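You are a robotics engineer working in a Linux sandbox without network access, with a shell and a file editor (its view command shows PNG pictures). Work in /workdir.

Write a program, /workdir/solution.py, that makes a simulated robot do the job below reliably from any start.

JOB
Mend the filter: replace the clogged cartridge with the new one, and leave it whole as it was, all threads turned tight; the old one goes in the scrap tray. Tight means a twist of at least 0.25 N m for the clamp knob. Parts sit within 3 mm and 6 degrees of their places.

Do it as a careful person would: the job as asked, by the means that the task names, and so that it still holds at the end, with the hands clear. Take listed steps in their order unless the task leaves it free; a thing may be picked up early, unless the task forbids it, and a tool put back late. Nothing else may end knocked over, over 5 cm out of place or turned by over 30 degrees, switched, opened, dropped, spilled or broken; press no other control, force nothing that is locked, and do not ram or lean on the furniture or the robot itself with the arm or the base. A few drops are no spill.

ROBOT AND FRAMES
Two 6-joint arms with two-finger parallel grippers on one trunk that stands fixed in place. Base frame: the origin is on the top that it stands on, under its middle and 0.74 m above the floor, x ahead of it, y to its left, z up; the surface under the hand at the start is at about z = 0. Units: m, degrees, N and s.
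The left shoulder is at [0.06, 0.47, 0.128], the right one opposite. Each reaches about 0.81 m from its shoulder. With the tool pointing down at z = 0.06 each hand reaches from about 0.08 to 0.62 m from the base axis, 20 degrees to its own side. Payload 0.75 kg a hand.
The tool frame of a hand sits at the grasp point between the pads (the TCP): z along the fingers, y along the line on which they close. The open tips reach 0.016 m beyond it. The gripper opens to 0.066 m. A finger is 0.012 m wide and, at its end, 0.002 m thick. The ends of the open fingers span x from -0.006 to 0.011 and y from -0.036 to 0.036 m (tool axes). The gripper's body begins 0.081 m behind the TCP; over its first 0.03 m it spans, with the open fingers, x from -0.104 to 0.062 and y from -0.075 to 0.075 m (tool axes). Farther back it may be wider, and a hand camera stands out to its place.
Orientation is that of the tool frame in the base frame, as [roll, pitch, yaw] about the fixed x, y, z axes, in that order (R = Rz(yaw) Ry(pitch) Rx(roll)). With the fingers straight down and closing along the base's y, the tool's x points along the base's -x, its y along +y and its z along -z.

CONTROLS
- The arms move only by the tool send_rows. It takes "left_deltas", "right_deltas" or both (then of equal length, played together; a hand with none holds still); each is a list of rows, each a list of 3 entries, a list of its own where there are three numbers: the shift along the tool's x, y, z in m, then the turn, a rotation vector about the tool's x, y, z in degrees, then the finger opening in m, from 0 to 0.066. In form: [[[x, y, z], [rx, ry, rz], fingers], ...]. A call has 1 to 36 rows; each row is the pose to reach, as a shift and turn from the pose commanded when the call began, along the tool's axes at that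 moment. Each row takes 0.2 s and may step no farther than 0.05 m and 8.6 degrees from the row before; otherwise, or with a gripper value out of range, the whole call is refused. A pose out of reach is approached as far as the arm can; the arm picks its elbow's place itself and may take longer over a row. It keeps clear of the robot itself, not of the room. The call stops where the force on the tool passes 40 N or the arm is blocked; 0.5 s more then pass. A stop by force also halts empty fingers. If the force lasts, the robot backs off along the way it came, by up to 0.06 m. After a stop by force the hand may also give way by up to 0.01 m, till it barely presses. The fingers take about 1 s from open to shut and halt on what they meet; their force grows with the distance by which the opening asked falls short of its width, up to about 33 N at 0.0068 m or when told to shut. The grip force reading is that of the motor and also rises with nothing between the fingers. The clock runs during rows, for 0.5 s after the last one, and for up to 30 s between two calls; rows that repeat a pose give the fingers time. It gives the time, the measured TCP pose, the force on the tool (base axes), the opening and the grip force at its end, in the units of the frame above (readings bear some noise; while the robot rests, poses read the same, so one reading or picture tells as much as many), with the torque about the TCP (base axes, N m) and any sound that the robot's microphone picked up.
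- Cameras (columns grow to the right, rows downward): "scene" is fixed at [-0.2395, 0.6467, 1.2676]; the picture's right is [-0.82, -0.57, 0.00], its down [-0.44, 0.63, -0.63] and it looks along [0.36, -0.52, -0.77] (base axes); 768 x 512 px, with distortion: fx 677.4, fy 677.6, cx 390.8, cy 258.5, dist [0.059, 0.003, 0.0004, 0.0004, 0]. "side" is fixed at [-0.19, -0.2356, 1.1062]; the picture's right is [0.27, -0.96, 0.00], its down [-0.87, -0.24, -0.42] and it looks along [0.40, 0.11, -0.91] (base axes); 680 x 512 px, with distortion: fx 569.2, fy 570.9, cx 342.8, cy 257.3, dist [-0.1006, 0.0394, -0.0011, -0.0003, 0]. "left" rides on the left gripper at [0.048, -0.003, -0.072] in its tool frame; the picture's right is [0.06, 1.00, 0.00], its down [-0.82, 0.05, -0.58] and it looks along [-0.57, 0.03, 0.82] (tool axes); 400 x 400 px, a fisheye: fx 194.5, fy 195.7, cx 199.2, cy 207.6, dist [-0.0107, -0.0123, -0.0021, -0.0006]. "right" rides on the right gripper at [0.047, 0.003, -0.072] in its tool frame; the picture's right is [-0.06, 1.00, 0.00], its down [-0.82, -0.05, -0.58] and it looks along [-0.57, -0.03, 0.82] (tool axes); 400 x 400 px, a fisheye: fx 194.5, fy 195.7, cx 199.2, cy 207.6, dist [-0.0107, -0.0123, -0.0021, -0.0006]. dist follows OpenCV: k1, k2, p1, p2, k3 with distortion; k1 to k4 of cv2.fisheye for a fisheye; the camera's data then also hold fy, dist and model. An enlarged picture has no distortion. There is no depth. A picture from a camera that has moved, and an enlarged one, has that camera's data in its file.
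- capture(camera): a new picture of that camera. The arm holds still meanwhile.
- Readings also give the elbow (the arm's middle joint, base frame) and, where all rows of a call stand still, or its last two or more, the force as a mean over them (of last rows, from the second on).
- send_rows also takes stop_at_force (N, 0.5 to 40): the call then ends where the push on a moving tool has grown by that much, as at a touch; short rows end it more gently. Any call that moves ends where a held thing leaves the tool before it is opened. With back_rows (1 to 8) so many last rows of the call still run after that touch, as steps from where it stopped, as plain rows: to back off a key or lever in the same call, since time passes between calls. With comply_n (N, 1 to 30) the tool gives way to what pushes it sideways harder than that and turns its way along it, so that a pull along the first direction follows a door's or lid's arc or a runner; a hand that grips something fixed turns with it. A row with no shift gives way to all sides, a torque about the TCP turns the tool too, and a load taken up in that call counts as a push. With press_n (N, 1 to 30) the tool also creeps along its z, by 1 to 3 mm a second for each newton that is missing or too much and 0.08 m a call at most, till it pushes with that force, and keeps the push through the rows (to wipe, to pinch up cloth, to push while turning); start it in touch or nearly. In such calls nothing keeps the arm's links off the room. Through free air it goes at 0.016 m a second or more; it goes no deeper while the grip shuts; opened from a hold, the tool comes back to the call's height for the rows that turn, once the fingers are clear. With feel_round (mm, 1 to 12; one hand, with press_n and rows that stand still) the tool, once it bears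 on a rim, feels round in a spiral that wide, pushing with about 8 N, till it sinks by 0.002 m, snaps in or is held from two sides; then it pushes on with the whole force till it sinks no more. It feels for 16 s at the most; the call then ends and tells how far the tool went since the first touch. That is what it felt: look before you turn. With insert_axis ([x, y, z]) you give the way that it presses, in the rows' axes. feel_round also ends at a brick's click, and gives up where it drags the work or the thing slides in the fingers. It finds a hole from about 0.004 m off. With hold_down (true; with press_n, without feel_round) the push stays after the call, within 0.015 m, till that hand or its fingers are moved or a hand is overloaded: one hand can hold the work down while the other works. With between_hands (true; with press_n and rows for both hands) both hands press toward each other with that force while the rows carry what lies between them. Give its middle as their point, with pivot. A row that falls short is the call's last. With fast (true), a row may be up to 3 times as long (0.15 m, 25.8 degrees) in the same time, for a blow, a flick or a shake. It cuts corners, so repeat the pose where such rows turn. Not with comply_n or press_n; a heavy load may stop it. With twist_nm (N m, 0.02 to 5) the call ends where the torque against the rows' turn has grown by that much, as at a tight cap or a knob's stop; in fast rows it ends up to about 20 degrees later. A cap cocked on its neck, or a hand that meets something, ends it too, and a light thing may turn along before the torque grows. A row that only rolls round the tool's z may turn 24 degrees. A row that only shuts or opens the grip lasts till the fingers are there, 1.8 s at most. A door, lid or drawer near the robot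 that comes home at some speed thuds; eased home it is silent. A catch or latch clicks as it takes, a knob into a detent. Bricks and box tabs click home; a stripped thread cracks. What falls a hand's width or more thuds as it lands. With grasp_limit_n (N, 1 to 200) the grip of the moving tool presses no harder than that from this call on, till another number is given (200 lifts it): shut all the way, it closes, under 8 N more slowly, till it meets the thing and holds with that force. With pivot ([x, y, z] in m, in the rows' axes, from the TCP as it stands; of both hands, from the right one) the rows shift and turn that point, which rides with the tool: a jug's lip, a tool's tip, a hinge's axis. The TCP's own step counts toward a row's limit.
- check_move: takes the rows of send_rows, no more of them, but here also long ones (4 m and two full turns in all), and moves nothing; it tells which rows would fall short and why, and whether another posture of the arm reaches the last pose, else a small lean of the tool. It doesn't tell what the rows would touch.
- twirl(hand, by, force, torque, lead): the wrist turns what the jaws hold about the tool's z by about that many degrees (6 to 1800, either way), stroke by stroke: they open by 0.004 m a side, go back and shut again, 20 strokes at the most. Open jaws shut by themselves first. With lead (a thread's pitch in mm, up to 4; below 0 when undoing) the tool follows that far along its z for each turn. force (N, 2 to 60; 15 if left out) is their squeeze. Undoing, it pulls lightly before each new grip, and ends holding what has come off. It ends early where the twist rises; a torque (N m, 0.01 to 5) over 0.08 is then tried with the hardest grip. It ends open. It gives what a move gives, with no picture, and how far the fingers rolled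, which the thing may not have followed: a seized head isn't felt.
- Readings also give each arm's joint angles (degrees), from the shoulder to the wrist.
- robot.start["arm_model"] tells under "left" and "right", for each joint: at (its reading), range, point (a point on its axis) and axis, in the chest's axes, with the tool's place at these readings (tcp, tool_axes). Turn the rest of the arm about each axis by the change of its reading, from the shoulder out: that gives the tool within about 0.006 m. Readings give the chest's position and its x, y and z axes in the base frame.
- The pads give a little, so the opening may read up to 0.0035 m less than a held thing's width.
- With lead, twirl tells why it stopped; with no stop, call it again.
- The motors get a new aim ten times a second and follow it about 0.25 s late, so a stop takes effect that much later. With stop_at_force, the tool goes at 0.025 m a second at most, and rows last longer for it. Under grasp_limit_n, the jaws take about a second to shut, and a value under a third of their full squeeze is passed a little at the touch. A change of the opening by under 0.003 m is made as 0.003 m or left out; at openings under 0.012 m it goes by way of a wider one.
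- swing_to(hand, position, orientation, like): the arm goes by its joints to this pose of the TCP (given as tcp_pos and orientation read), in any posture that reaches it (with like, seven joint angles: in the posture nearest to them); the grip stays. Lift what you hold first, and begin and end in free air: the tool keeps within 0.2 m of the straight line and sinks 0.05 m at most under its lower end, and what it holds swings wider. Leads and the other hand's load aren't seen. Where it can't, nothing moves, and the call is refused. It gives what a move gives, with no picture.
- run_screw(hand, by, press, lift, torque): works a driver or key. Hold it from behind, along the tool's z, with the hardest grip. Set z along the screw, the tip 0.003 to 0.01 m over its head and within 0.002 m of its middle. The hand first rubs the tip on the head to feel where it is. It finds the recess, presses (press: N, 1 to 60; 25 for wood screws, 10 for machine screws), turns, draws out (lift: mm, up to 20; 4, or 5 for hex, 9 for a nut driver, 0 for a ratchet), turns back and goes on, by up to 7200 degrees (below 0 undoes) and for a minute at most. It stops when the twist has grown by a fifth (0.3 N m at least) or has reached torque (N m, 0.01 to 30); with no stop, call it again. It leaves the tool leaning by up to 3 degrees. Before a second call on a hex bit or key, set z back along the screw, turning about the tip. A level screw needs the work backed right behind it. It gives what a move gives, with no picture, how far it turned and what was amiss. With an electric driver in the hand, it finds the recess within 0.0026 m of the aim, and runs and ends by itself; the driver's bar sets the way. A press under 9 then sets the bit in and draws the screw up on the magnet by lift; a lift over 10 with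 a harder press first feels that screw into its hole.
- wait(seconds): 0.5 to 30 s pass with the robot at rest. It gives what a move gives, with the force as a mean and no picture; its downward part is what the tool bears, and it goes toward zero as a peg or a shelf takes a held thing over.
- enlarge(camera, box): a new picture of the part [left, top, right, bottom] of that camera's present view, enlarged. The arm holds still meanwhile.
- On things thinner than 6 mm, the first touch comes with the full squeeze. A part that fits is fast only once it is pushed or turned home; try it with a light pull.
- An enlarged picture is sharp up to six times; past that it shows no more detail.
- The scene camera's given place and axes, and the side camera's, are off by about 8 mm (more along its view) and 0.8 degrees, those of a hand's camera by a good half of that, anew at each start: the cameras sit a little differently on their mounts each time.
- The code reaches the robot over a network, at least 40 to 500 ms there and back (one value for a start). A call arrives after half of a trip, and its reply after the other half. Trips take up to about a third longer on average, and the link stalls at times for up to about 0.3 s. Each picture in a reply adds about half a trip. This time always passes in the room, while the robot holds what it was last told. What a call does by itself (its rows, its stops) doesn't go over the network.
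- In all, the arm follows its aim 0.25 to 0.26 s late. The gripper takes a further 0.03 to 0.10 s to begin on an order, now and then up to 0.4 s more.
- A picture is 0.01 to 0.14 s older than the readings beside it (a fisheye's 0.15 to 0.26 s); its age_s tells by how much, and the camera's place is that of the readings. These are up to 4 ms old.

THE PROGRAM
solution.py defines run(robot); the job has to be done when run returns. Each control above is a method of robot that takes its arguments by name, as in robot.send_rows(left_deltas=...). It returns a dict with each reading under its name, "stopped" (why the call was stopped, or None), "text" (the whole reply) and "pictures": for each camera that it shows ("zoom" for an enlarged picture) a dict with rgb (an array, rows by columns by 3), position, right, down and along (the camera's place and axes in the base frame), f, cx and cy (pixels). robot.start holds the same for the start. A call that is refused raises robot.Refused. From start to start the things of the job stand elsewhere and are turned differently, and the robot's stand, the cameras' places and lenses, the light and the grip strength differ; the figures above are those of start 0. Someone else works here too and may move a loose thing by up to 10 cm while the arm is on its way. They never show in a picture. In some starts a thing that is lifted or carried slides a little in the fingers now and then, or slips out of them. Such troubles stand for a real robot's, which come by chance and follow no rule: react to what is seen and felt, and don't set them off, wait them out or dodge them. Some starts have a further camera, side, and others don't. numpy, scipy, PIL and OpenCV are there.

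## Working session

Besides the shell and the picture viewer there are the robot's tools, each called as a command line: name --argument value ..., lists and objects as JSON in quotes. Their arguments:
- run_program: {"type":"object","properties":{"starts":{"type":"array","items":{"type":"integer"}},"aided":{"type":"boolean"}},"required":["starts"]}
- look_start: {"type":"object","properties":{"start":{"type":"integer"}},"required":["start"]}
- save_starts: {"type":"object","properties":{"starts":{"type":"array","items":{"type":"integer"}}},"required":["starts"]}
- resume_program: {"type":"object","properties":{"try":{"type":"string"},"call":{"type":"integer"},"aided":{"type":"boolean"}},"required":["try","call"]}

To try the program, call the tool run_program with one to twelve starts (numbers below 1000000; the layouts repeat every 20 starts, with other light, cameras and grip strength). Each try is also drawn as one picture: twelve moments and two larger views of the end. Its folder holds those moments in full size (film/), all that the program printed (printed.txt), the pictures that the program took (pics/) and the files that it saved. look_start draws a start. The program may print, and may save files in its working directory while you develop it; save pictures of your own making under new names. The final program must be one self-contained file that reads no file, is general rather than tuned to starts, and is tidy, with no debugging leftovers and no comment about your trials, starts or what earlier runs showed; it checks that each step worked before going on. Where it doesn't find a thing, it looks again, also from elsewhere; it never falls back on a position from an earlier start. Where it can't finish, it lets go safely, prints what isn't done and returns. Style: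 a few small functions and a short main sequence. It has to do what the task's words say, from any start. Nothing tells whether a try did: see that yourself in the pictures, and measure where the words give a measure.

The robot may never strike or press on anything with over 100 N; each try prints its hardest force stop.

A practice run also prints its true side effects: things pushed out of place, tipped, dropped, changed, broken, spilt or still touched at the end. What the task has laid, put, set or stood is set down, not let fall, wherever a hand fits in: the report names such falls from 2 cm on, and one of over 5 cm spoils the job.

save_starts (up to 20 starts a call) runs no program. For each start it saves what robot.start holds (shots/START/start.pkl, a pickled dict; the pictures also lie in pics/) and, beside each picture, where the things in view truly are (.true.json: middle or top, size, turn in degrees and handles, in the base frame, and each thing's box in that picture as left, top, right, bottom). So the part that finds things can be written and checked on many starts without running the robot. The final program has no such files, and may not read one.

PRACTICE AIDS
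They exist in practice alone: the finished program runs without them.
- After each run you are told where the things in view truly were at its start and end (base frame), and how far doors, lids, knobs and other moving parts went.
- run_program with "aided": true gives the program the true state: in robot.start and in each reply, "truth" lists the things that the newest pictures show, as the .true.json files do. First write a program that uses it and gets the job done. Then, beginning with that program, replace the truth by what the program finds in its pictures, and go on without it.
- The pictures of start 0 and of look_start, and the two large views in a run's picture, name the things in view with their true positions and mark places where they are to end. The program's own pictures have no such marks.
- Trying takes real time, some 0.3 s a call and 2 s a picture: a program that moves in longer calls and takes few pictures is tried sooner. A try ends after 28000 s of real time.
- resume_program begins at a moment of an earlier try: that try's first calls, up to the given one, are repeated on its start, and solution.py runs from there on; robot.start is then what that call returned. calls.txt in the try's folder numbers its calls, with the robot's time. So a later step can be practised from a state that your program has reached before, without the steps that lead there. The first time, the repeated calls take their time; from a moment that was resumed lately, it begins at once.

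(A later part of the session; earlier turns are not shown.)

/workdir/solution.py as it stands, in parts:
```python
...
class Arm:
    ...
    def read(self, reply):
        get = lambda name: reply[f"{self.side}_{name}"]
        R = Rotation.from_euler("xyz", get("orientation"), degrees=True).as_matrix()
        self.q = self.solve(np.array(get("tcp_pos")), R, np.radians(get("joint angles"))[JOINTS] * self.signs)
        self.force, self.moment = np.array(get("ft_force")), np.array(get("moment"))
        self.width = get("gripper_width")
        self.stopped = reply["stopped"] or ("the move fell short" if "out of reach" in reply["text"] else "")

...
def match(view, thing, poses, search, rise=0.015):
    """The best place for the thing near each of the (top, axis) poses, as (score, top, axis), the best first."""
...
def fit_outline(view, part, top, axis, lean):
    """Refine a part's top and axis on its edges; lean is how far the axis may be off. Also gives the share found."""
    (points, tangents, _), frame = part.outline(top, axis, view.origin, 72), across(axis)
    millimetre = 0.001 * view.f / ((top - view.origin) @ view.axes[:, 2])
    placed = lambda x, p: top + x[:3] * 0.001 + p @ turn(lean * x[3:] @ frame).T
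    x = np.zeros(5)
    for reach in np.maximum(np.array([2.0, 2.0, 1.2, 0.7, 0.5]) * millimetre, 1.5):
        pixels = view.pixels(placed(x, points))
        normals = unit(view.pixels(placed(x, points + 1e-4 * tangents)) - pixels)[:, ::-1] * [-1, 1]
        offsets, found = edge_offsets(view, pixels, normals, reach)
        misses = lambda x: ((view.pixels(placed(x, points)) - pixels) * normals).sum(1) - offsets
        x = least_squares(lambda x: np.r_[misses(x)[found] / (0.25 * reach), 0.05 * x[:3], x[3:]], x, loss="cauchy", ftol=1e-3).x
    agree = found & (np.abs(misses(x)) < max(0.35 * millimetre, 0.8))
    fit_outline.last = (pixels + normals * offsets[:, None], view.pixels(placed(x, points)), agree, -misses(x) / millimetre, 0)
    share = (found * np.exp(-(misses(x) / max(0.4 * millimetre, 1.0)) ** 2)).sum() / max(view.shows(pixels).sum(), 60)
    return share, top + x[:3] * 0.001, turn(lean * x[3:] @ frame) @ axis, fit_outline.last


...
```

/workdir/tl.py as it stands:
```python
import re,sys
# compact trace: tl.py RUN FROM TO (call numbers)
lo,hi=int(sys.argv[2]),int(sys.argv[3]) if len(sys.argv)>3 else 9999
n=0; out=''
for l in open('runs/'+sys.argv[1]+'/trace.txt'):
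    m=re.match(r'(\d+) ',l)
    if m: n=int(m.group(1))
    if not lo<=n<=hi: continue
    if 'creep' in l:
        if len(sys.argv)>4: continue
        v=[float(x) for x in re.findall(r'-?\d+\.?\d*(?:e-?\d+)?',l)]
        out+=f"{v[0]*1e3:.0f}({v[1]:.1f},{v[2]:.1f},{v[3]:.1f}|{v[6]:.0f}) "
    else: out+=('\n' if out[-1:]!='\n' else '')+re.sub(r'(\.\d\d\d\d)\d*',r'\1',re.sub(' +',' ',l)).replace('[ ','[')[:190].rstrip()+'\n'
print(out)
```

```bash
cd /workdir && cat src/e_job.py
```

```text
STROKE, ROOMY = np.radians(135), 0.005


class Bench:
    """The two arms and what is known of the things on the table."""

    def __init__(self, robot):
        self.tray, self.table, self.rod, self.tight = Tray(), Table(), None, True
        self.arms = [Arm(robot, side, self.table) for side in ("left", "right")]
        self.arm = self.worker = self.arms[0]
        self.parts = self.knob, self.bowl, self.ring, self.hood, self.old, self.new = filter_parts()
        self.chosen, self.shunned = [], []

    def use(self, arm):
        if arm is not self.arm:
            withdraw(self.arm)
        self.arm = arm

    def nearest(self, point):
        return min(self.arms, key=lambda arm: apart(point, arm.shoulder))

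    def overlook(self, point, size):
        with suppress(Failed):
            travel(self.arm, *lookout(self.arm, point))
        view = self.arm.look(ball(point, size))
        if self.arm.held:
            view.hide(self.arm.held.solid())
        elif self.rod is not None and size > 0.1:
            self.table.add(view)
        return view

    def tiles(self, around, span, size):
        points = around + sorted(grid(span, 1.1 * size).reshape(-1, 2) @ np.eye(2, 3), key=np.linalg.norm)
        return [point for point in points if -0.2 < point[0] < 0.55 and 0.1 < apart(point, self.arm.shoulder) < 0.8
                and self.arm.posture(*lookout(self.arm, point)) is not None]

    def sweep(self, around):
        """Views of the table outwards from around, with one hand and then with the other."""
        size = 0.38 * (0.375 - around[2])
        for arm in [self.arm] + [arm for arm in self.arms if arm is not self.arm and not self.arm.held]:
            self.use(arm)
            for tile in self.tiles(around, 0.31, size):
                yield self.overlook(tile, size), at(tile, 0), size

    def without_others(self, view, part):
        for other in self.parts:
            if other.top is not None and part not in (other, self.ring):
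                view.hide(other.solid())
        return view

    def search(self, part, around, stances):
        """Sweep the table, looking closely at whatever resembles the part; the second round is more lenient."""
        for least, shift in ((0.68, 0), (0.58, 0.07)):
            for view, spot, size in self.sweep(around + [shift, shift, 0]):
                for place in candidates(self.without_others(view, part), part, stances(spot), size):
                    if self.rod is not None and (apart(place, self.rod) < 0.04 or not self.table.bears(place)):
                        continue
                    close = self.without_others(self.arm.look(ball(place, np.hypot(part.radius, part.height / 2) + 0.025)), part)
                    if recognise(close, part, stances(at(place, 0)), 0.025, least=least):
                        return
        raise Missing(f"the {part.name} is nowhere to be seen")

    def find(self, part, around):
        """Find a part that has fallen or been moved."""
        if apart(around, self.rod) < 0.1:
            view = self.overlook(at(self.rod, part.seat), 0.06)
            if recognise(view, part, [(at(self.rod, part.seat), UP), (self.rod, UP)], 0.012, least=0.6):
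                return
        on_hood = lambda spot: [(at(spot, self.hood.height + part.height), UP)] * (part is self.ring)
        self.search(part, at(around, 0.02), lambda spot: part.stances(spot) + on_hood(spot))

    def find_tray(self, around):
        views = self.sweep(at(around, self.tray.height))
        if not any(recognise_tray(view, self.tray, self.tray.stances(spot), size) for view, spot, size in views):
            raise Missing("the scrap tray is nowhere to be seen")

    def obstacles(self, but):
        """Upright cylinders (x, y, top, radius) round everything except the part and the map's unknown ground."""
        fixed = [(0, 0, 0.09, 0.045), (-0.02, 0, 0.19, 0.04), (-0.08, 0, 1, 0.055), (*self.rod, 0.005), (*self.rod[:2], 0.035, 0.06)]
        fixed += [(*arm.shoulder, 0.07) for arm in self.arms] + [(*point, 0.008) for point in self.tray.rim()]
        loose = [part for part in self.parts if part.top is not None and part not in (but, but.rider)]
        return np.array(fixed + [(*end[:2], part.solid()[:, 2].max(), part.radius)
                                 for part in loose for end in (part.top, part.middle, 2 * part.middle - part.top)])

    def clearance(self, part, p, R):
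        """The room round the open hand in this pose; one that is out of reach or has led to trouble counts as cramped."""
        if self.arm.posture(p, R) is None or self.arm.posture(p + 0.055 * UP, R) is None:
            return -1
        points, body, obstacles = p + HAND[:, None] @ R.T, p + BODY @ R.T, self.obstacles(part)
        gaps = np.maximum(apart(points, obstacles[:, :3]) - obstacles[:, 3], points[..., 2] - obstacles[:, 2])
        troubles = sum(np.linalg.norm(p - place) < 0.015 and np.linalg.norm(R - axes) < 0.3 for place, axes in self.shunned)
        return min(gaps.min(), (body[:, 2] - self.table.heights(body)).min(), 0.02) - 0.008 * troubles

    def choose(self, part, groups):
        """The best pose of the first group that has one clear of things; failing that, the clearest in reach."""
        rated = []
        for group in groups:
            for p, R in group:
                room = self.clearance(part, p, R)
                if room > -0.03:
                    rated.append((room > ROOMY, room - 0.003 * np.abs(self.arm.posture(p, R)[[3, 5]]).sum(), p, R))
            if any(clear for clear, *_ in rated):
                break
        if not rated:
            raise Failed(f"the hand cannot get at the {part.name}")
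        best = max(rated, key=lambda entry: entry[:2])
        note('choose', best[0], best[1], best[2], np.degrees(self.arm.posture(*best[2:])))
        self.chosen = [best[2:]]
        return best[2:]

    def free_spots(self, part, arms):
        """Bare places that these arms reach, the roomiest and handiest first."""
        bare = self.table.room > part.radius + 0.01
        spots, obstacles = self.table.cells[bare], self.obstacles(part)
        reach = np.array([apart(spots, arm.shoulder) for arm in arms])
        gaps = apart(spots[:, None], obstacles[:, :3]) - obstacles[:, 3]
        merit = (np.minimum(self.table.room[bare], 0.08) + (gaps - np.where(obstacles[:, 2] > 0.1, 0.11, 0.06)).min(1).clip(None, 0)
                 - 0.3 * (reach - 0.4).clip(0).max(0) - 0.12 * apart(spots, self.rod) - 0.25 * (0.2 - spots[:, 0]).clip(0))
        merit[(reach.min(0) < 0.22) | (reach.max(0) > 0.57) | (gaps.min(1) < part.radius + 0.015)] = -np.inf
        chosen = []
        while merit.max(initial=-np.inf) > -np.inf and len(chosen) < 24:
            chosen.append(spots[merit.argmax()])
            merit[apart(spots, chosen[-1]) < 0.05] = -np.inf
        return chosen

    def on_rod(self, part):
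        return apart(part.top, self.rod) < 0.008 and part.axis[2] > 0.9

    def aside(self, part):
        return part is self.hood.rider or (apart(part.solid(), self.rod).min() > 0.045 and part.solid()[:, 2].min() < 0.014)

    def seated(self, part):
        return self.on_rod(part) and abs(part.top[2] - part.seat) < 0.0035 and (self.tight or part is not self.knob)

    def scrapped(self, part):
        return self.tray.surrounds(part.solid())


def survey(bench):
    """Find the filter, calibrate the arm next to it, and look over the table."""
    knob, guess = bench.knob, np.array([0.2, 0.1, bench.knob.seat])
    withdraw(bench.arms[1])
    for attempt in range(3):
        bench.search(knob, guess + 0.04 * attempt * level(attempt), lambda spot: [(at(spot, knob.seat), UP)])
        knob.put(knob.top, UP)
        bench.worker = bench.nearest(knob.top)
        bench.use(bench.worker)
        with suppress(Failed):
            calibrate(bench.arm, knob, knob.seat)
            break
    else:
        raise Missing("the filter was not seen well enough")
    bench.rod, bench.hood.rider = at(knob.top, ROD_TIP), bench.ring
    for part in (knob, bench.bowl, bench.hood, bench.old):
        part.put(at(bench.rod, part.seat), UP)
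    for reach, inwards in ((0.27, 75), (0.27, 35), (0.27, -5), (0.42, -10), (0.44, 15), (0.46, 40), (0.48, 65)):
        shoulder = bench.arm.shoulder
        bench.overlook(at(shoulder + reach * level(np.radians(inwards) * -np.sign(shoulder[1])), 0), 0.15)
    bench.search(bench.new, np.array([0.2, 0, 0.04]), bench.new.stances)
    bench.find_tray(bench.rod * [1, -1.3, 0])


def grasp(bench, part, to_turn):
    """Go over the part, look until it is seen to keep its place, and grip it."""
    arm = bench.arm
    arm.opening = min(2 * part.radius + 0.025, OPEN)
    p, R = bench.choose(part, grips(arm, part, to_turn))
    back = R[:, 2] / -R[2, 2] * (part.solid()[:, 2].max() - p[2] + 0.038)
    travel(arm, p - back, R)
    for look in range(4):
        if not sight(arm, part, 0.012 if look else 0.03):
            raise Failed(f"the {part.name} is not where it was")
        last, (p, R) = p, gripping(part, R)
        if look and np.linalg.norm(p - last) < 0.004:
            arm.move(p, R, speed=0.04)
            arm.settle(p, R, within=0.0007)
            return close_on(arm, part)
        arm.move(p - 0.8 * back, R, speed=0.05)
        arm.settle(p - 0.8 * back, R, within=0.001)
    raise Failed(f"the {part.name} does not keep still")


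def regrip(bench, angle):
    arm, knob = bench.arm, bench.knob
    arm.grip(0.05)
    arm.roll(angle)
    arm.settle(at(bench.rod, knob.top[2] - knob.grip), downward(arm.heading(bench.rod), 0, -angle), within=0.0007)
    close_on(arm, knob)


def unscrew(bench):
    arm, knob, bench.tight = bench.arm, bench.knob, False
    for _ in range(16):
        regrip(bench, -STROKE)
        arm.roll(STROKE)
        regard(arm)
        note(arm.robot.n, 'stroke', knob.top, arm.moment)
        p, R = arm.pose()
        if knob.top[2] > knob.seat + 0.007 and creep(arm, p + 0.012 * UP, R):
            return
    raise Failed("the clamp knob does not come off")


def screw_on(bench):
    """Turn the knob down stroke by stroke, and on in small steps until the twist is well over the idle one."""
    arm, idle = bench.arm, []
    for _ in range(16):
        arm.roll(-STROKE, twist_nm=0.25)
        if not arm.stopped:
            idle.append(arm.moment[2])
        for _ in range(10 if arm.stopped else 0):
            arm.roll(arm.aim[5] - 0.05)
            note('  twist', arm.moment[2], np.median(idle or 0.2))
            if arm.moment[2] > np.median(idle or 0.2) + 0.42:
                bench.tight = True
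                return
        regard(arm)
        note(arm.robot.n, 'stroke', bench.knob.top, arm.moment, np.degrees(arm.q[5]))
        regrip(bench, STROKE)
    raise Failed("the clamp knob does not tighten")


def pick(bench, part, to_turn=False):
    """Take the part into the hand, off the rod if it is there."""
    arm = bench.arm
    if not arm.error.any():
        calibrate(arm, part, part.resting(np.zeros(3), part.axis)[2])
        bench.find_tray(bench.tray.top)
    grasp(bench, part, to_turn)
    if bench.on_rod(part):
        if part is bench.knob:
            unscrew(bench)
        p, R = arm.pose()
        free = p + (CLEAR + part.height - part.top[2]) * UP
        if not creep(arm, p + 0.008 * UP, R):
            raise Failed(f"the {part.name} sticks on the rod")
        arm.move(free, R, speed=0.04, free=False)


def can_stand_up(bench, part, spot, axis):
    """Whether there would be room for a slanted grip on the part if it lay there."""
    twin = copy(part)
    twin.rider = None
    twin.put(part.resting(spot, axis), axis)
    return any(bench.clearance(part, *pose) > 3 * ROOMY for pose in next(grips(bench.arm, twin, True)))


def placings(bench, spots):
    """Groups of poses that set the held part down: upright if the grip allows it, else ready to be stood up."""
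    arm, part = bench.arm, bench.arm.held
    lying = [level(heading) for heading in np.radians(range(0, 360, 30))]
    for axes, choosy in (([UP], False), (lying, part is not bench.old), (lying + [-UP], False)):
        for spot in spots:
            hands = [downward(arm.heading(spot) + yaw) for yaw in np.radians(range(0, 360, 15))]
            poses = [carrying(arm, part.resting(spot, axis), axis, R) for axis in axes
                     if not choosy or can_stand_up(bench, part, spot, axis) for R in hands]
            yield [(p, R) for p, R in poses if R[2, 2] < -0.55 and (len(axes) == 1 or abs(R[2, 1]) < 0.15)]


def hover(bench, spots):
    p, R = bench.choose(bench.arm.held, placings(bench, spots))
    travel(bench.arm, p + 0.04 * UP, R)


def set_down(bench, arms):
    hover(bench, bench.free_spots(bench.arm.held, arms))
    regard(bench.arm)
    lower(bench.arm)


def slide_on(bench, part, roll):
    """Bring the held part over the rod's tip, feeling round for it if need be, and down as far as it goes."""
    arm, rod = bench.arm, bench.rod
    mouth = 0.004 if part in (bench.bowl, bench.hood) else part.height
    p, R = carrying(arm, at(rod, CLEAR + part.height), UP, downward(arm.heading(rod), 0, roll))
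    travel(arm, p, R)
    for k in range(9):
        regard(arm)
        p, R = carrying(arm, rod + mouth * UP + 0.001 * k ** 0.5 * level(2.4 * k), UP, R)
        if creep(arm, p + 0.005 * UP, R, 0.009):
            arm.settle(p + 0.003 * UP, R, arm.held_top - mouth * arm.held_axis)
            creep(arm, p - 0.009 * UP, R)
        if part.top[2] < ROD_TIP + mouth - 0.004:
            seat = p + (part.seat - ROD_TIP - mouth) * UP
            if part.top[2] < part.seat + 0.02 or creep(arm, seat + 0.006 * UP, R, 0.009):
                creep(arm, seat - 0.012 * UP, R)
            note(arm.robot.n, 'slid', part.name, k, part.top - rod, part.top[2] - part.seat)
            return
        arm.move(arm.pose()[0] + 0.01 * UP, R, speed=0.03)
    raise Failed(f"the {part.name} does not go onto the rod")


def take(bench, part, arm, to_turn=False):
    """Have this arm pick the part, or else have the other one put it between the two; tells which."""
    if part is bench.hood and not bench.aside(bench.ring):
        persist(bench, bench.ring, put_aside, bench.aside)
    reaches = (apart(part.middle, arm.shoulder) < 0.6 and part.middle[0] > 0.1) or bench.nearest(part.middle) is arm
    bench.use(arm if reaches else bench.nearest(part.middle))
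    pick(bench, part, to_turn and reaches)
    if not reaches:
        set_down(bench, bench.arms)
    return reaches


def put_aside(bench, part):
    if take(bench, part, bench.worker):
        set_down(bench, [bench.worker])


def put_on(bench, part):
    """One step towards having the part on the rod: clear it, stand it up, or fit it."""
    to_turn = part.axis[2] < 0.7
    if take(bench, part, bench.worker, to_turn):
        if bench.arm.held_axis[2] > -0.99:
            return set_down(bench, [bench.worker])
        slide_on(bench, part, -STROKE * (part is bench.knob))
        if part is bench.knob:
            screw_on(bench)
        let_go(bench.arm)
        if not sight(bench.arm, part, 0.01):
            raise Failed(f"the {part.name} is not on its seat")


def put_in_tray(bench, part):
    tray = bench.tray
    if take(bench, part, bench.worker if apart(tray.top, bench.worker.shoulder) < 0.57 else bench.nearest(tray.top)):
        for _ in range(3):
            hover(bench, [at(tray.top, tray.floor)])
            regard(bench.arm)
            view = bench.arm.look(ball(tray.top, 0.1) * [1, 1, 0] + tray.height * UP)
            view.hide(part.solid())
            if recognise_tray(view, tray, [(tray.top, tray.axis)], 0.02):
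                break
            bench.find_tray(tray.top)
        lower(bench.arm, tray.floor)
        bench.find_tray(tray.top)
        bench.find(part, part.middle)


def release(bench):
    """Free the hand, setting down what it still holds."""
    arm, part = bench.arm, bench.arm.held
    with suppress(Failed):
        if part and not (bench.on_rod(part) and part.top[2] - part.height < ROD_TIP):
            hover(bench, bench.free_spots(part, [arm]))
    with suppress(Failed):
        if arm.held:
            p, R = arm.pose()
            creep(arm, p - (part.solid()[:, 2].min() + 0.01) * UP, R)
    arm.held = None
    with suppress(Failed):
        let_go(arm)


def refind(bench, part):
    """Find the part again. A ring that is found aloft has the hood under it."""
    ring, around = part.rider, part.middle
    if ring:
        part.rider = None
        bench.find(ring, around)
        if ring.axis[2] > 0.9 and ring.middle[2] > 0.026:
            part.put(ring.top - ring.height * UP, UP)
            part.rider = ring if bench.on_rod(ring) else None
            return
    bench.find(part, around)


def persist(bench, part, act, done):
    """Act on the part until it is done, finding it anew after any mishap."""
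    step(f'{act.__name__} {part.name}')
    trouble = "it does not stay in place"
    for _ in range(12):
        if done(part):
            return
        try:
            act(bench, part)
        except Failed as failure:
            trouble = failure
            bench.shunned += bench.chosen
            mishap(failure)
            release(bench)
            refind(bench, part)
    raise Missing(f"gave up on the {part.name}: {trouble}")


def run(robot):
    bench = Bench(robot)
    undone = "the cartridge is not replaced"
    try:
        survey(bench)
        for part in (bench.knob, bench.bowl, bench.hood, bench.ring, bench.old):
            persist(bench, part, put_aside, bench.aside)
        undone = "the filter is not put together again"
        for part in (bench.new, bench.hood, bench.ring, bench.bowl, bench.knob):
            persist(bench, part, put_on, bench.seated)
        undone = "the clogged cartridge is not in the scrap tray"
        persist(bench, bench.old, put_in_tray, bench.scrapped)
    except (Failed, Missing) as failure:
        print(f"Not finished, {undone}: {failure}")
        release(bench)
    with suppress(Failed):
        withdraw(bench.arm)
```

```bash
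cd /workdir && cat src/dev.py; cat build.sh bdrop.sh drop.py; cat ed.py; cat tt.sh; cat audit.py; ls runs | tail -30
```

```text
# ---- development wrapper
import pickle, time, traceback
LOG=[]; CALLS=[]; TAG=['']; TRUTH={}; SPY=[]
def note(*a):
    open('trace.txt','a').write(' '.join(np.array2string(x,precision=4 if np.abs(x).max(initial=0)<.6 else 1,suppress_small=True,max_line_width=300) if isinstance(x,np.ndarray) else f'{x:.4g}' if isinstance(x,float) else str(x) for x in a)+'\n')
def tr(name):
    t=TRUTH.get({'bowl':'filter bowl'}.get(name,name),{}); return f"T{t.get('centre')} {t.get('tilt')}" if t else ''
def step(s): TAG[0]=s; note(SPY[0].n,'=====',s)
def mishap(e): print(SPY[0].n,TAG[0],'MISHAP',str(e)[:90]); note(SPY[0].n,'MISHAP',e)
def seen(part,top,axis,score,share,poses,search):
    LOG[-1].setdefault('fits',[]).append(dict(name=part.name,poses=poses,search=search,top=top,axis=axis,fit=fit_outline.last,score=score,share=share))
    p,R=LOG[-1]['pose']
    note(SPY[0].n,f'#{len(LOG)-1} saw',part.name,top,'moved',(top-poses[0][0])*1e3,'axis',axis.round(2).tolist(),'tool',(top-p)@R*1e3,f'{score:.2f} {share:.2f}',tr(part.name))
class Spy:
    def __init__(s,robot): s.robot=robot; s.start=robot.start; s.Refused=robot.Refused; s.n=0; s.see(robot.start); SPY.append(s)
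    def see(s,r):
        for t in r.get('truth',[]): TRUTH[t['name']]=t
    def __getattr__(s,name):
        def call(**kw):
            r=getattr(s.robot,name)(**kw); s.n+=1; s.see(r)
            CALLS.append(dict(n=s.n,name=name,tag=TAG[0],kw=kw,r={k:v for k,v in r.items() if k!='pictures'}))
            if r.get('stopped'): note(s.n,name,'STOPPED',r['stopped'])
            for k,v in r.items():
                if 'sound' in k or 'heard' in k: note(s.n,'SOUND',k,v)
            return r
        return call
_look=Arm.look
def look(self,points):
    v=_look(self,points)
    LOG.append(dict(tag=TAG[0],n=self.robot.n,cam=self.side,pic=dict(rgb=v.rgb.astype(np.uint8),f=v.f,cx=v.centre[0]+.5,cy=v.centre[1]+.5),origin=v.origin,axes=v.axes,q=self.q,error=self.error.copy(),pose=self.pose(),width=self.width,truth=dict(TRUTH),hidden=np.packbits(v.hidden)))
    return v
Arm.look=look
_run=run
_init=Bench.__init__
def init(self,robot): _init(self,robot); SPY.append(self)
Bench.__init__=init
def run(robot):
    for c in ('left','right','scene'):
        if c not in robot.start['pictures']: robot.start['pictures'][c]=robot.capture(camera=c)['pictures'][c]
    try: _run(Spy(robot))
    except Failed as e: print(SPY[0].n,TAG[0],'FAILED',e)
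    except Exception: print(SPY[0].n,TAG[0],traceback.format_exc()[-700:])
    if len(SPY)>1: np.save('room.npy',SPY[1].table.room.astype(np.float16))
    note(SPY[0].n,'END',time.process_time())
    pickle.dump(LOG,open('log.pkl','wb')); pickle.dump(CALLS,open('calls.pkl','wb'))
    pickle.dump(robot.start,open('start.pkl','wb'))
cat src/[a-z]_*.py src/dev.py > solution.py; python -m py_compile solution.py
# bdrop.sh N 'list of tags'
sh build.sh; echo "NDROPS=$1; PLAN=${2:-['put_aside clamp knob','put_aside bowl','put_aside strainer hood','put_aside clogged cartridge','put_on new cartridge','put_on strainer hood','put_on bowl','put_on clamp knob','put_in_tray clogged cartridge']}" >> solution.py; cat drop.py >> solution.py

# ---- test harness: let the held part fall at a chance moment of a carry
_move=Arm.move; DR=dict(left=NDROPS,rng=None,plan=None)
def move(self,p,R,speed=0.15,free=True):
    b=SPY[1]; part=self.held
    if part and DR['rng'] is None:
        DR['rng']=np.random.default_rng(int(abs(b.rod[0])*1e8)); DR['plan']=[str(x) for x in DR['rng'].choice(PLAN,NDROPS,replace=False)]
    if part and TAG[0] in DR['plan'] and (p[2]-self.pose()[0][2]>.06 or apart(p,self.pose()[0])>.08):
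        DR['plan'].remove(TAG[0]); p0,R0=self.pose(); s=DR['rng'].uniform(.05,.7)
        _move(self,p0+s*(p-p0),R0@turn(DR['rng'].uniform(0,.25)*(apart(p0,b.rod)>.02)*level(DR['rng'].uniform(0,6.3))))
        self.opening=OPEN; self.held=None; self.send([self.aim]*6); t=TRUTH.get({'bowl':'filter bowl'}.get(part.name,part.name),{})
        raise Failed(f"DROP {t.get('centre')} {t.get('tilt')}")
    _move(self,p,R,speed,free)
Arm.move=move
def sub(f,old,new,cnt=1):
    s=open('src/'+f).read()
    assert s.count(old)>=1,('missing',f,old[:70])
    assert cnt==0 or s.count(old)==cnt,('count',s.count(old),old[:70])
    open('src/'+f,'w').write(s.replace(old,new))
def between(f,a,b,new):
    s=open('src/'+f).read(); i=s.index(a); j=s.index(b,i+1) if b else len(s)
    open('src/'+f,'w').write(s[:i]+new+s[j:])
A,B,C,D,J='a_core.py','b_vision.py','c_calib.py','d_hand.py','e_job.py'
python3 tl.py $1 $2 $3 x | grep -v 'STOPPED' | sed 's/ cartridge//; s/moved \[[^]]*\] //; s/tool \[[^]]*\] //; s/strainer //; s/clamp //' | cut -c1-130
# things that moved although they were not the part being worked on; peak forces; final knob torque
import pickle,glob,sys,numpy as np,re
for d in sorted(sum((glob.glob('runs/'+g) for g in sys.argv[1:]),[])):
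    C=pickle.load(open(d+'/calls.pkl','rb')); last={}; out=[]; F=(0,0)
    for c in C:
        r=c['r']
        for s in ('left','right'):
            if s+'_deltas' in c['kw']: F=max(F,(round(abs(r[s+'_ft_force'][2])),c['n']))
        for t in r.get('truth',[]):
            if 'centre' not in t: continue
            n=t['name']; p=np.array(t['centre'])
            own=n.replace('filter ','') in c['tag'] or (n=='spacer ring' and 'hood' in c['tag'])
            if n in last and not own and np.linalg.norm(p-last[n])>.0025: out.append(f"{c['n']}:{n[:9]} {np.linalg.norm(p-last[n])*1e3:.0f}")
            last[n]=p
    T=open(d+'/trace.txt').read()
    tw=re.findall(r'twist (\S+) (\S+)',T)
    print(d[5:],'Fz',F,'tw',tw[-1:],'k',''.join(re.findall(r'slid \D+ (\d) ',T)),'unclear',len(re.findall('choose False',T)),out[:8])
022_start8
022_start9
023_start15
023_start16
023_start18
023_start20
023_start21
023_start22
023_start23
023_start24
023_start33
023_start39
023_start7
023_start8
024_start18
024_start21
024_start25
024_start26
024_start28
024_start29
024_start32
024_start7
025_start27
025_start28
025_start30
025_start31
025_start34
025_start35
025_start36
025_start37
```

```bash
cd /workdir && cat > final.py <<'EOF'
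import glob,re,py_compile
s=''.join(open(f).read() for f in sorted(glob.glob('src/[a-z]_*.py')))
out=[l for l in s.split('\n') if not re.match(r'\s*(note\(|seen\(part|step\(f|mishap\(|fit_outline\.last = )',l)]
s='\n'.join(out).replace(', fit_outline.last','')
open('solution.py','w').write(s); py_compile.compile('solution.py',doraise=True)
print(len(out),'lines')
EOF
python final.py; head -5 solution.py; python -m pyflakes solution.py 2>&1 | head; sh tt.sh 025_start34 360 420
```

```text
1136 lines
from contextlib import suppress
from copy import copy

import cv2
import numpy as np
python3.13: No module named pyflakes

364 close bowl 0.0569
367 SOUND heard thud
367 MISHAP DROP [0.231, 0.188, 0.029] 90
373 #63 saw bowl [0.1784 0.1865 0.0259] axis [-1.0, -0.03, -0.0] 0.68 0.70 T[0.231, 0.188, 0.029] 90
376 #65 saw bowl [0.1803 0.1863 0.027 ] axis [-1.0, -0.03, 0.0] 0.77 0.71 T[0.231, 0.188, 0.029] 90
choose False -0.0127 [0.2347 0.1892 0.0311] [-58.2 -0.4 133.3 -0.1 32. 59.9]
379 #66 saw bowl [0.1801 0.1865 0.0273] axis [-1.0, -0.03, -0.01] 0.86 0.70 T[0.231, 0.188, 0.029] 90
383 #67 saw bowl [0.1799 0.1863 0.0276] axis [-1.0, -0.03, -0.01] 0.85 0.77 T[0.231, 0.188, 0.029] 90
386 MISHAP stopped in row 1 (left hand): the force on the tool passed its limit at 54 N (the readings are from after the stop); th
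393 #68 saw bowl [0.2343 0.1044 0.1632] axis [-0.0, -0.02, 1.0] 0.71 0.47 T[0.231, 0.188, 0.028] 90
396 #70 saw bowl [0.1797 0.1877 0.025 ] axis [-1.0, -0.03, -0.01] 0.69 0.69 T[0.231, 0.188, 0.028] 90
choose False -0.0123 [0.2347 0.1894 0.0294] [-58.2 7. 122.1 -0.3 50.7 58.9]
399 #71 saw bowl [0.1796 0.1878 0.0279] axis [-1.0, -0.03, 0.0] 0.78 0.72 T[0.231, 0.188, 0.028] 90
401 #72 saw bowl [0.1797 0.1877 0.0279] axis [-1.0, -0.03, 0.0] 0.81 0.78 T[0.231, 0.188, 0.028] 90
403 MISHAP stopped in row 1 (left hand): the force on the tool passed its limit at 49 N (the readings are from after the stop); th
410 #73 saw bowl [0.2349 0.1032 0.1564] axis [-0.11, -0.0, 0.99] 0.66 0.49 T[0.231, 0.188, 0.028] 90
413 #75 saw bowl [0.1802 0.1867 0.0252] axis [-1.0, -0.03, -0.01] 0.69 0.69 T[0.231, 0.188, 0.028] 90
choose False -0.0156 [0.2287 0.1888 0.0292] [-59.3 -0.6 134. -0.7 31.4 -119.1]
416 #76 saw bowl [0.1785 0.187 0.0279] axis [-1.0, -0.01, 0.01] 0.68 0.75 T[0.231, 0.188, 0.028] 90
419 #77 saw bowl [0.1787 0.187 0.0276] axis [-1.0, -0.02, 0.01] 0.74 0.72 T[0.231, 0.188, 0.028] 90
```

run_program --starts '[40,41,42,43,44,45,46,47,48,49,50,51]'

```text
start 40: the program ran to its end; ended at 944 s after 523 calls; force stops 0; side effects: none; picture: runs/026_start40/film.png
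truly, at the start (base frame, m): new cartridge middle [0.152, 0.015, 0.036], turned -60.0 degrees; strainer hood middle [0.185, 0.15, 0.092], turned -90.0 degrees; spacer ring middle [0.185, 0.15, 0.115], turned -90.0 degrees; filter bowl middle [0.185, 0.15, 0.082], turned -90.0 degrees; clamp knob middle [0.185, 0.15, 0.144], turned -90.0 degrees; clogged cartridge middle [0.185, 0.15, 0.066], turned -90.0 degrees; scrap tray top [0.131, -0.143, 0.004], turned -175.0 degrees; leaflet middle [0.492, 0.201, 0.133], turned -97.0 degrees
truly, at the end (base frame, m): new cartridge middle [0.185, 0.149, 0.066], turned -50.0 degrees; strainer hood middle [0.185, 0.149, 0.092], turned 165.0 degrees; spacer ring middle [0.185, 0.149, 0.115], turned 164.0 degrees; filter bowl middle [0.185, 0.15, 0.082], turned -90.0 degrees; clamp knob middle [0.185, 0.15, 0.144], turned 151.0 degrees; clogged cartridge middle [0.132, -0.141, 0.04], turned -80.0 degrees; scrap tray top [0.131, -0.143, 0.004], turned -175.0 degrees; leaflet middle [0.492, 0.201, 0.133], turned -97.0 degrees

start 41: the program ran to its end; ended at 870 s after 603 calls; force stops 0; side effects: none; picture: runs/026_start41/film.png
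truly, at the start (base frame, m): new cartridge middle [0.235, -0.041, 0.036], turned -127.0 degrees; strainer hood middle [0.185, 0.15, 0.092], turned -90.0 degrees; filter bowl middle [0.185, 0.15, 0.082], turned -90.0 degrees; clamp knob middle [0.185, 0.15, 0.144], turned -90.0 degrees; clogged cartridge middle [0.185, 0.15, 0.066], turned -90.0 degrees; scrap tray top [0.195, -0.185, 0.004], turned -90.0 degrees; leaflet middle [0.463, 0.039, 0.133], turned -84.0 degrees; scrap tray middle [0.195, -0.185, 0.018], turned -90.0 degrees
truly, at the end (base frame, m): new cartridge middle [0.185, 0.15, 0.066], turned -125.0 degrees; strainer hood middle [0.184, 0.151, 0.092], turned -110.0 degrees; filter bowl middle [0.186, 0.15, 0.082], turned -90.0 degrees; clamp knob middle [0.185, 0.15, 0.144], turned 126.0 degrees; clogged cartridge middle [0.199, -0.185, 0.04], turned -111.0 degrees; scrap tray top [0.195, -0.185, 0.004], turned -90.0 degrees; scrap tray middle [0.195, -0.185, 0.018], turned -90.0 degrees

start 42: the program ran to its end; ended at 753 s after 532 calls; force stops 0; side effects: none; picture: runs/026_start42/film.png
truly, at the start (base frame, m): new cartridge middle [0.141, 0.125, 0.036], turned 161.0 degrees; strainer hood middle [0.285, 0.15, 0.092], turned -90.0 degrees; filter bowl middle [0.285, 0.15, 0.082], turned -90.0 degrees; clamp knob middle [0.285, 0.15, 0.144], turned -90.0 degrees; clogged cartridge middle [0.285, 0.15, 0.066], turned -90.0 degrees; scrap tray top [0.295, -0.185, 0.004], turned -90.0 degrees; leaflet middle [0.49, 0.196, 0.133], turned -92.0 degrees; scrap tray middle [0.295, -0.185, 0.018], turned -90.0 degrees
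truly, at the end (base frame, m): new cartridge middle [0.286, 0.149, 0.066], turned -178.0 degrees; strainer hood middle [0.285, 0.15, 0.092], turned -90.0 degrees; filter bowl middle [0.286, 0.149, 0.082], turned -90.0 degrees; clamp knob middle [0.285, 0.15, 0.144], turned 131.0 degrees; clogged cartridge middle [0.294, -0.186, 0.04], turned 168.0 degrees; scrap tray top [0.295, -0.185, 0.004], turned -90.0 degrees; leaflet middle [0.49, 0.196, 0.133], turned -92.0 degrees; scrap tray middle [0.295, -0.185, 0.018], turned -90.0 degrees

start 43: the program ran to its end; ended at 954 s after 530 calls; force stops 0; side effects: none; picture: runs/026_start43/film.png
truly, at the start (base frame, m): new cartridge middle [0.319, 0.017, 0.036], turned 128.0 degrees; strainer hood middle [0.285, 0.15, 0.092], turned -90.0 degrees; spacer ring middle [0.285, 0.15, 0.115], turned -90.0 degrees; filter bowl middle [0.285, 0.15, 0.082], turned -90.0 degrees; clamp knob middle [0.285, 0.15, 0.144], turned -90.0 degrees; clogged cartridge middle [0.285, 0.15, 0.066], turned -90.0 degrees; scrap tray top [0.218, -0.12, 0.004], turned 159.0 degrees; leaflet middle [0.478, 0.132, 0.133], turned -94.0 degrees; scrap tray middle [0.218, -0.12, 0.018], turned 159.0 degrees
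truly, at the end (base frame, m): new cartridge middle [0.285, 0.15, 0.066], turned 134.0 degrees; strainer hood middle [0.285, 0.149, 0.092], turned -16.0 degrees; spacer ring middle [0.285, 0.149, 0.115], turned -16.0 degrees; filter bowl middle [0.286, 0.15, 0.082], turned -90.0 degrees; clamp knob middle [0.285, 0.15, 0.144], turned -94.0 degrees; clogged cartridge middle [0.221, -0.124, 0.04], turned -151.0 degrees; scrap tray top [0.218, -0.12, 0.004], turned 159.0 degrees

start 44: the program ran to its end; ended at 854 s after 510 calls; force stops 0; side effects: none; picture: runs/026_start44/film.png
truly, at the start (base frame, m): new cartridge middle [0.152, 0.035, 0.036], turned -121.0 degrees; strainer hood middle [0.285, 0.15, 0.092], turned -90.0 degrees; spacer ring middle [0.285, 0.15, 0.115], turned -90.0 degrees; filter bowl middle [0.285, 0.15, 0.082], turned -90.0 degrees; clamp knob middle [0.285, 0.15, 0.144], turned -90.0 degrees; clogged cartridge middle [0.285, 0.15, 0.066], turned -90.0 degrees; scrap tray top [0.295, -0.185, 0.004], turned -90.0 degrees; leaflet middle [0.518, 0.197, 0.133], turned -100.0 degrees; scrap tray middle [0.295, -0.185, 0.018], turned -90.0 degrees
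truly, at the end (base frame, m): new cartridge middle [0.286, 0.15, 0.066], turned -98.0 degrees; strainer hood middle [0.285, 0.149, 0.092], turned -75.0 degrees; spacer ring middle [0.285, 0.149, 0.115], turned -75.0 degrees; filter bowl middle [0.285, 0.151, 0.082], turned -90.0 degrees; clamp knob middle [0.285, 0.15, 0.144], turned -88.0 degrees; clogged cartridge middle [0.298, -0.184, 0.04], turned -32.0 degrees; scrap tray top [0.295, -0.185, 0.004], turned -90.0 degrees; leaflet middle [0.518, 0.197, 0.133], turned -100.0 degrees; scrap tray middle [0.295, -0.185, 0.018], turned -90.0 degrees

start 45: the program ran to its end; ended at 771 s after 541 calls; force stops 0; side effects: none; picture: runs/026_start45/film.png
truly, at the start (base frame, m): new cartridge middle [0.182, -0.02, 0.036], turned -154.0 degrees; strainer hood middle [0.185, 0.15, 0.092], turned -90.0 degrees; spacer ring middle [0.185, 0.15, 0.115], turned -90.0 degrees; filter bowl middle [0.185, 0.15, 0.082], turned -90.0 degrees; clamp knob middle [0.185, 0.15, 0.144], turned -90.0 degrees; clogged cartridge middle [0.185, 0.15, 0.066], turned -90.0 degrees; scrap tray top [0.195, -0.185, 0.004], turned -90.0 degrees; leaflet middle [0.412, 0.126, 0.133], turned -110.0 degrees; scrap tray middle [0.195, -0.185, 0.018], turned -90.0 degrees
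truly, at the end (base frame, m): new cartridge middle [0.185, 0.149, 0.066], turned -147.0 degrees; strainer hood middle [0.185, 0.149, 0.092], turned -89.0 degrees; spacer ring middle [0.185, 0.149, 0.115], turned -89.0 degrees; filter bowl middle [0.185, 0.15, 0.082], turned -90.0 degrees; clamp knob middle [0.185, 0.15, 0.144], turned -82.0 degrees; clogged cartridge middle [0.195, -0.185, 0.04], turned -32.0 degrees; scrap tray top [0.195, -0.185, 0.004], turned -90.0 degrees; leaflet middle [0.412, 0.126, 0.133], turned -110.0 degrees; scrap tray middle [0.195, -0.185, 0.018], turned -90.0 degrees

start 46: the program ran to its end; ended at 962 s after 605 calls; force stops 0; side effects: none; picture: runs/026_start46/film.png
truly, at the start (base frame, m): new cartridge middle [0.211, -0.024, 0.036], turned -51.0 degrees; strainer hood middle [0.285, 0.15, 0.092], turned -90.0 degrees; spacer ring middle [0.285, 0.15, 0.115], turned -90.0 degrees; filter bowl middle [0.285, 0.15, 0.082], turned -90.0 degrees; clamp knob middle [0.285, 0.15, 0.144], turned -90.0 degrees; clogged cartridge middle [0.285, 0.15, 0.066], turned -90.0 degrees; scrap tray top [0.232, -0.145, 0.004], turned -87.0 degrees; leaflet middle [0.454, 0.063, 0.133], turned -97.0 degrees
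truly, at the end (base frame, m): new cartridge middle [0.286, 0.15, 0.066], turned -33.0 degrees; strainer hood middle [0.286, 0.149, 0.092], turned -15.0 degrees; spacer ring middle [0.285, 0.149, 0.115], turned -15.0 degrees; filter bowl middle [0.285, 0.151, 0.082], turned -91.0 degrees; clamp knob middle [0.285, 0.15, 0.144], turned -108.0 degrees; clogged cartridge middle [0.234, -0.143, 0.04], turned -158.0 degrees; scrap tray top [0.232, -0.145, 0.004], turned -87.0 degrees

start 47: the program ran to its end; ended at 911 s after 574 calls; force stops 0; side effects: none; picture: runs/026_start47/film.png
truly, at the start (base frame, m): new cartridge middle [0.178, -0.004, 0.036], turned -76.0 degrees; strainer hood middle [0.185, 0.15, 0.092], turned -90.0 degrees; filter bowl middle [0.185, 0.15, 0.082], turned -90.0 degrees; clamp knob middle [0.185, 0.15, 0.144], turned -90.0 degrees; clogged cartridge middle [0.185, 0.15, 0.066], turned -90.0 degrees; scrap tray top [0.195, -0.185, 0.004], turned -90.0 degrees; leaflet middle [0.407, 0.163, 0.133], turned -80.0 degrees; scrap tray middle [0.195, -0.185, 0.018], turned -90.0 degrees
truly, at the end (base frame, m): new cartridge middle [0.186, 0.149, 0.066], turned -148.0 degrees; strainer hood middle [0.185, 0.149, 0.092], turned -88.0 degrees; filter bowl middle [0.185, 0.149, 0.082], turned -90.0 degrees; clamp knob middle [0.185, 0.15, 0.144], turned 159.0 degrees; clogged cartridge middle [0.2, -0.182, 0.04], turned -22.0 degrees; scrap tray top [0.195, -0.185, 0.004], turned -90.0 degrees; leaflet middle [0.396, 0.152, 0.133], turned -77.0 degrees; scrap tray middle [0.195, -0.185, 0.018], turned -90.0 degrees

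start 48: the program ran to its end; ended at 775 s after 551 calls; force stops 0; side effects: none; picture: runs/026_start48/film.png
truly, at the start (base frame, m): new cartridge middle [0.13, -0.026, 0.036], turned 33.0 degrees; strainer hood middle [0.335, 0.1, 0.092], turned -90.0 degrees; spacer ring middle [0.335, 0.1, 0.115], turned -90.0 degrees; filter bowl middle [0.335, 0.1, 0.082], turned -90.0 degrees; clamp knob middle [0.335, 0.1, 0.144], turned -90.0 degrees; clogged cartridge middle [0.335, 0.1, 0.066], turned -90.0 degrees; scrap tray top [0.345, -0.235, 0.004], turned -90.0 degrees; scrap tray middle [0.345, -0.235, 0.018], turned -90.0 degrees; leaflet middle [0.621, 0.047, 0.133], turned -96.0 degrees
truly, at the end (base frame, m): new cartridge middle [0.336, 0.1, 0.066], turned 59.0 degrees; strainer hood middle [0.335, 0.101, 0.092], turned -90.0 degrees; spacer ring middle [0.335, 0.101, 0.115], turned -90.0 degrees; filter bowl middle [0.335, 0.1, 0.082], turned -90.0 degrees; clamp knob middle [0.335, 0.1, 0.144], turned -111.0 degrees; clogged cartridge middle [0.345, -0.234, 0.04], turned -168.0 degrees; scrap tray top [0.345, -0.235, 0.004], turned -90.0 degrees; scrap tray middle [0.345, -0.235, 0.018], turned -90.0 degrees

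start 49: the program ran to its end; ended at 897 s after 582 calls; force stops 0; side effects: none; picture: runs/026_start49/film.png
truly, at the start (base frame, m): new cartridge middle [0.176, 0.002, 0.036], turned 76.0 degrees; strainer hood middle [0.185, 0.15, 0.092], turned -90.0 degrees; spacer ring middle [0.185, 0.15, 0.115], turned -90.0 degrees; filter bowl middle [0.185, 0.15, 0.082], turned -90.0 degrees; clamp knob middle [0.185, 0.15, 0.144], turned -90.0 degrees; clogged cartridge middle [0.185, 0.15, 0.066], turned -90.0 degrees; scrap tray top [0.195, -0.185, 0.004], turned -90.0 degrees; leaflet middle [0.453, 0.24, 0.133], turned -79.0 degrees; scrap tray middle [0.195, -0.185, 0.018], turned -90.0 degrees
truly, at the end (base frame, m): new cartridge middle [0.185, 0.149, 0.066], turned 3.0 degrees; strainer hood middle [0.186, 0.15, 0.092], turned -88.0 degrees; spacer ring middle [0.186, 0.15, 0.115], turned -88.0 degrees; filter bowl middle [0.185, 0.149, 0.082], turned -90.0 degrees; clamp knob middle [0.185, 0.15, 0.144], turned 146.0 degrees; clogged cartridge middle [0.196, -0.184, 0.04], turned -71.0 degrees; scrap tray top [0.195, -0.185, 0.004], turned -90.0 degrees; leaflet middle [0.453, 0.24, 0.133], turned -79.0 degrees; scrap tray middle [0.195, -0.185, 0.018], turned -90.0 degrees

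start 50: the program ran to its end; ended at 811 s after 517 calls; force stops 0; side effects: none; picture: runs/026_start50/film.png
truly, at the start (base frame, m): new cartridge middle [0.206, -0.057, 0.036], turned 116.0 degrees; strainer hood middle [0.185, 0.15, 0.092], turned -90.0 degrees; filter bowl middle [0.185, 0.15, 0.082], turned -90.0 degrees; clamp knob middle [0.185, 0.15, 0.144], turned -90.0 degrees; clogged cartridge middle [0.185, 0.15, 0.066], turned -90.0 degrees; scrap tray top [0.195, -0.185, 0.004], turned -90.0 degrees; leaflet middle [0.436, 0.216, 0.133], turned -92.0 degrees; scrap tray middle [0.195, -0.185, 0.018], turned -90.0 degrees
truly, at the end (base frame, m): new cartridge middle [0.185, 0.15, 0.066], turned 122.0 degrees; strainer hood middle [0.185, 0.149, 0.092], turned -88.0 degrees; filter bowl middle [0.184, 0.15, 0.082], turned -89.0 degrees; clamp knob middle [0.185, 0.15, 0.144], turned -116.0 degrees; clogged cartridge middle [0.195, -0.184, 0.04], turned 168.0 degrees; scrap tray top [0.195, -0.185, 0.004], turned -90.0 degrees; leaflet middle [0.436, 0.216, 0.133], turned -92.0 degrees; scrap tray middle [0.195, -0.185, 0.018], turned -90.0 degrees

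start 51: the program ran to its end; ended at 1005 s after 564 calls; force stops 0; side effects: none; picture: runs/026_start51/film.png
truly, at the start (base frame, m): new cartridge middle [0.143, -0.021, 0.036], turned 43.0 degrees; strainer hood middle [0.185, 0.15, 0.092], turned -90.0 degrees; filter bowl middle [0.185, 0.15, 0.082], turned -90.0 degrees; clamp knob middle [0.185, 0.15, 0.144], turned -90.0 degrees; clogged cartridge middle [0.185, 0.15, 0.066], turned -90.0 degrees; scrap tray top [0.195, -0.185, 0.004], turned -90.0 degrees; leaflet middle [0.425, 0.285, 0.133], turned -107.0 degrees; scrap tray middle [0.195, -0.185, 0.018], turned -90.0 degrees
truly, at the end (base frame, m): new cartridge middle [0.186, 0.15, 0.066], turned 54.0 degrees; strainer hood middle [0.185, 0.149, 0.092], turned -88.0 degrees; filter bowl middle [0.185, 0.151, 0.082], turned -90.0 degrees; clamp knob middle [0.185, 0.15, 0.144], turned 161.0 degrees; clogged cartridge middle [0.182, -0.188, 0.024], turned 1.0 degrees; scrap tray top [0.195, -0.185, 0.004], turned -90.0 degrees; leaflet middle [0.425, 0.285, 0.133], turned -107.0 degrees; scrap tray middle [0.195, -0.185, 0.018], turned -90.0 degrees
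```

View /workdir/runs/026_start51/film.png

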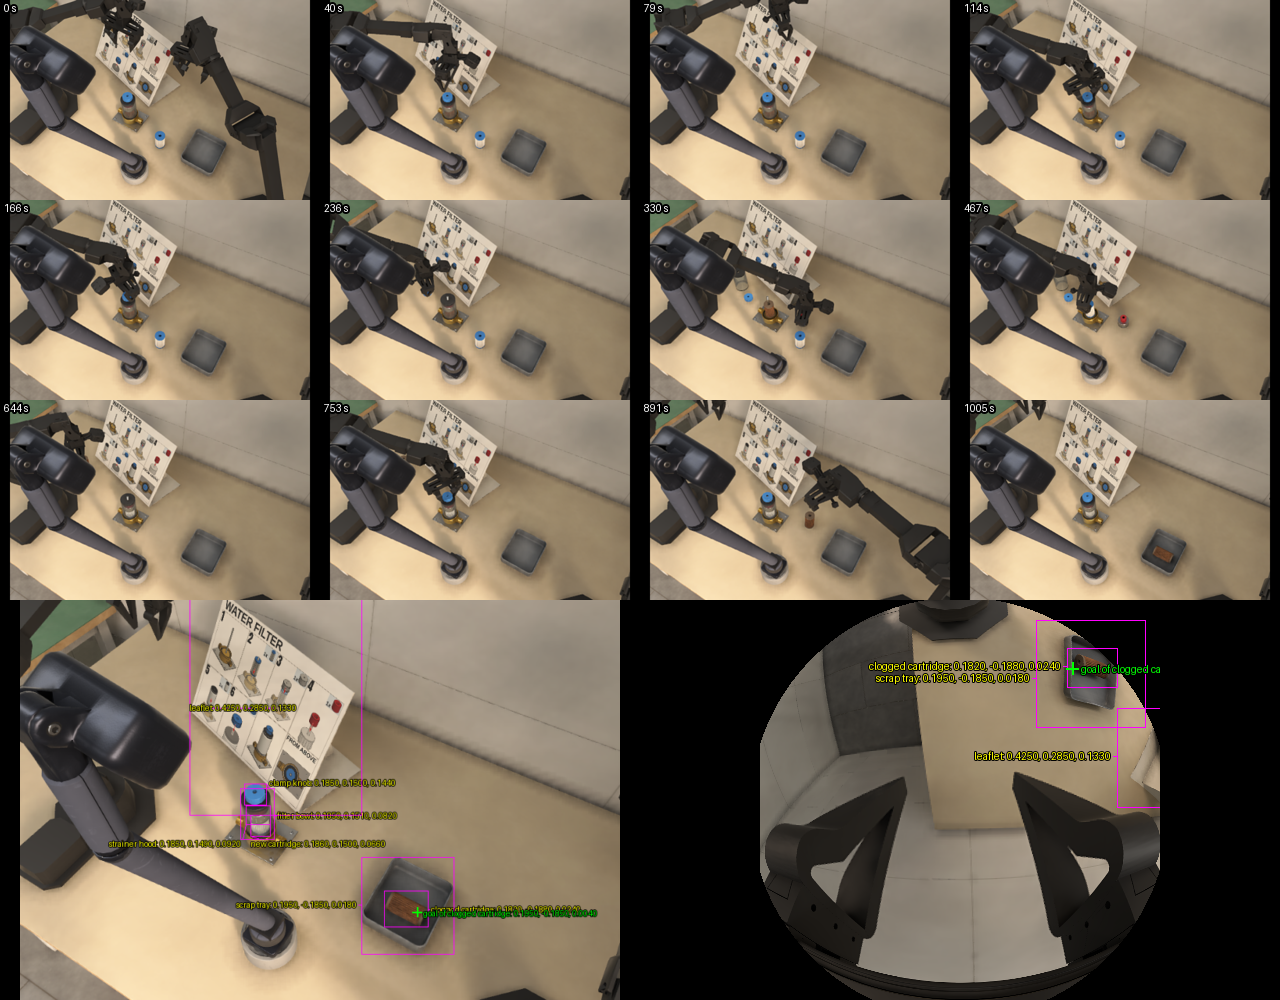

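```bash
cd /workdir; cp -r src old/src_026; cp solution.py old/solution_026.py; ls runs/026_start51; cat runs/026_*/printed.txt; tail -60 runs/026_start51/calls.txt | cut -c1-170
```

```text
calls.txt
film
film.png
pics
printed.txt
solution.py
505 891.5 s enlarge
506 896.7 s send_rows
507 897.1 s enlarge
508 900.2 s send_rows
509 900.5 s enlarge
510 903.6 s send_rows
511 904.0 s enlarge
512 908.6 s send_rows
513 910.7 s send_rows
514 911.1 s enlarge
515 913.1 s send_rows
516 914.3 s send_rows
517 914.7 s enlarge
518 917.2 s send_rows
519 918.3 s send_rows
520 919.3 s send_rows
521 920.4 s send_rows
522 921.9 s send_rows
523 924.6 s send_rows
524 925.8 s send_rows
525 927.5 s send_rows
526 929.3 s send_rows
527 931.2 s send_rows
528 932.5 s send_rows
529 935.2 s send_rows
530 935.6 s enlarge
531 937.5 s enlarge
532 940.6 s send_rows
533 943.1 s send_rows
534 943.4 s enlarge
535 945.3 s send_rows
536 946.5 s send_rows
537 947.5 s send_rows
538 947.9 s enlarge
539 950.6 s send_rows
540 952.0 s send_rows
541 954.0 s send_rows
542 958.7 s send_rows
543 961.8 s send_rows
544 966.1 s send_rows
545 969.3 s send_rows
546 969.6 s enlarge
547 970.4 s enlarge
548 972.5 s send_rows
549 973.9 s send_rows
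550 975.2 s send_rows
551 976.7 s send_rows
552 978.0 s send_rows
553 979.4 s send_rows
554 980.6 s send_rows
555 982.1 s send_rows
556 983.9 s send_rows
557 985.8 s send_rows
558 987.9 s send_rows
559 992.0 s send_rows
560 992.4 s enlarge
561 996.7 s send_rows
562 997.1 s enlarge
563 999.3 s enlarge
564 1004.6 s send_rows
```

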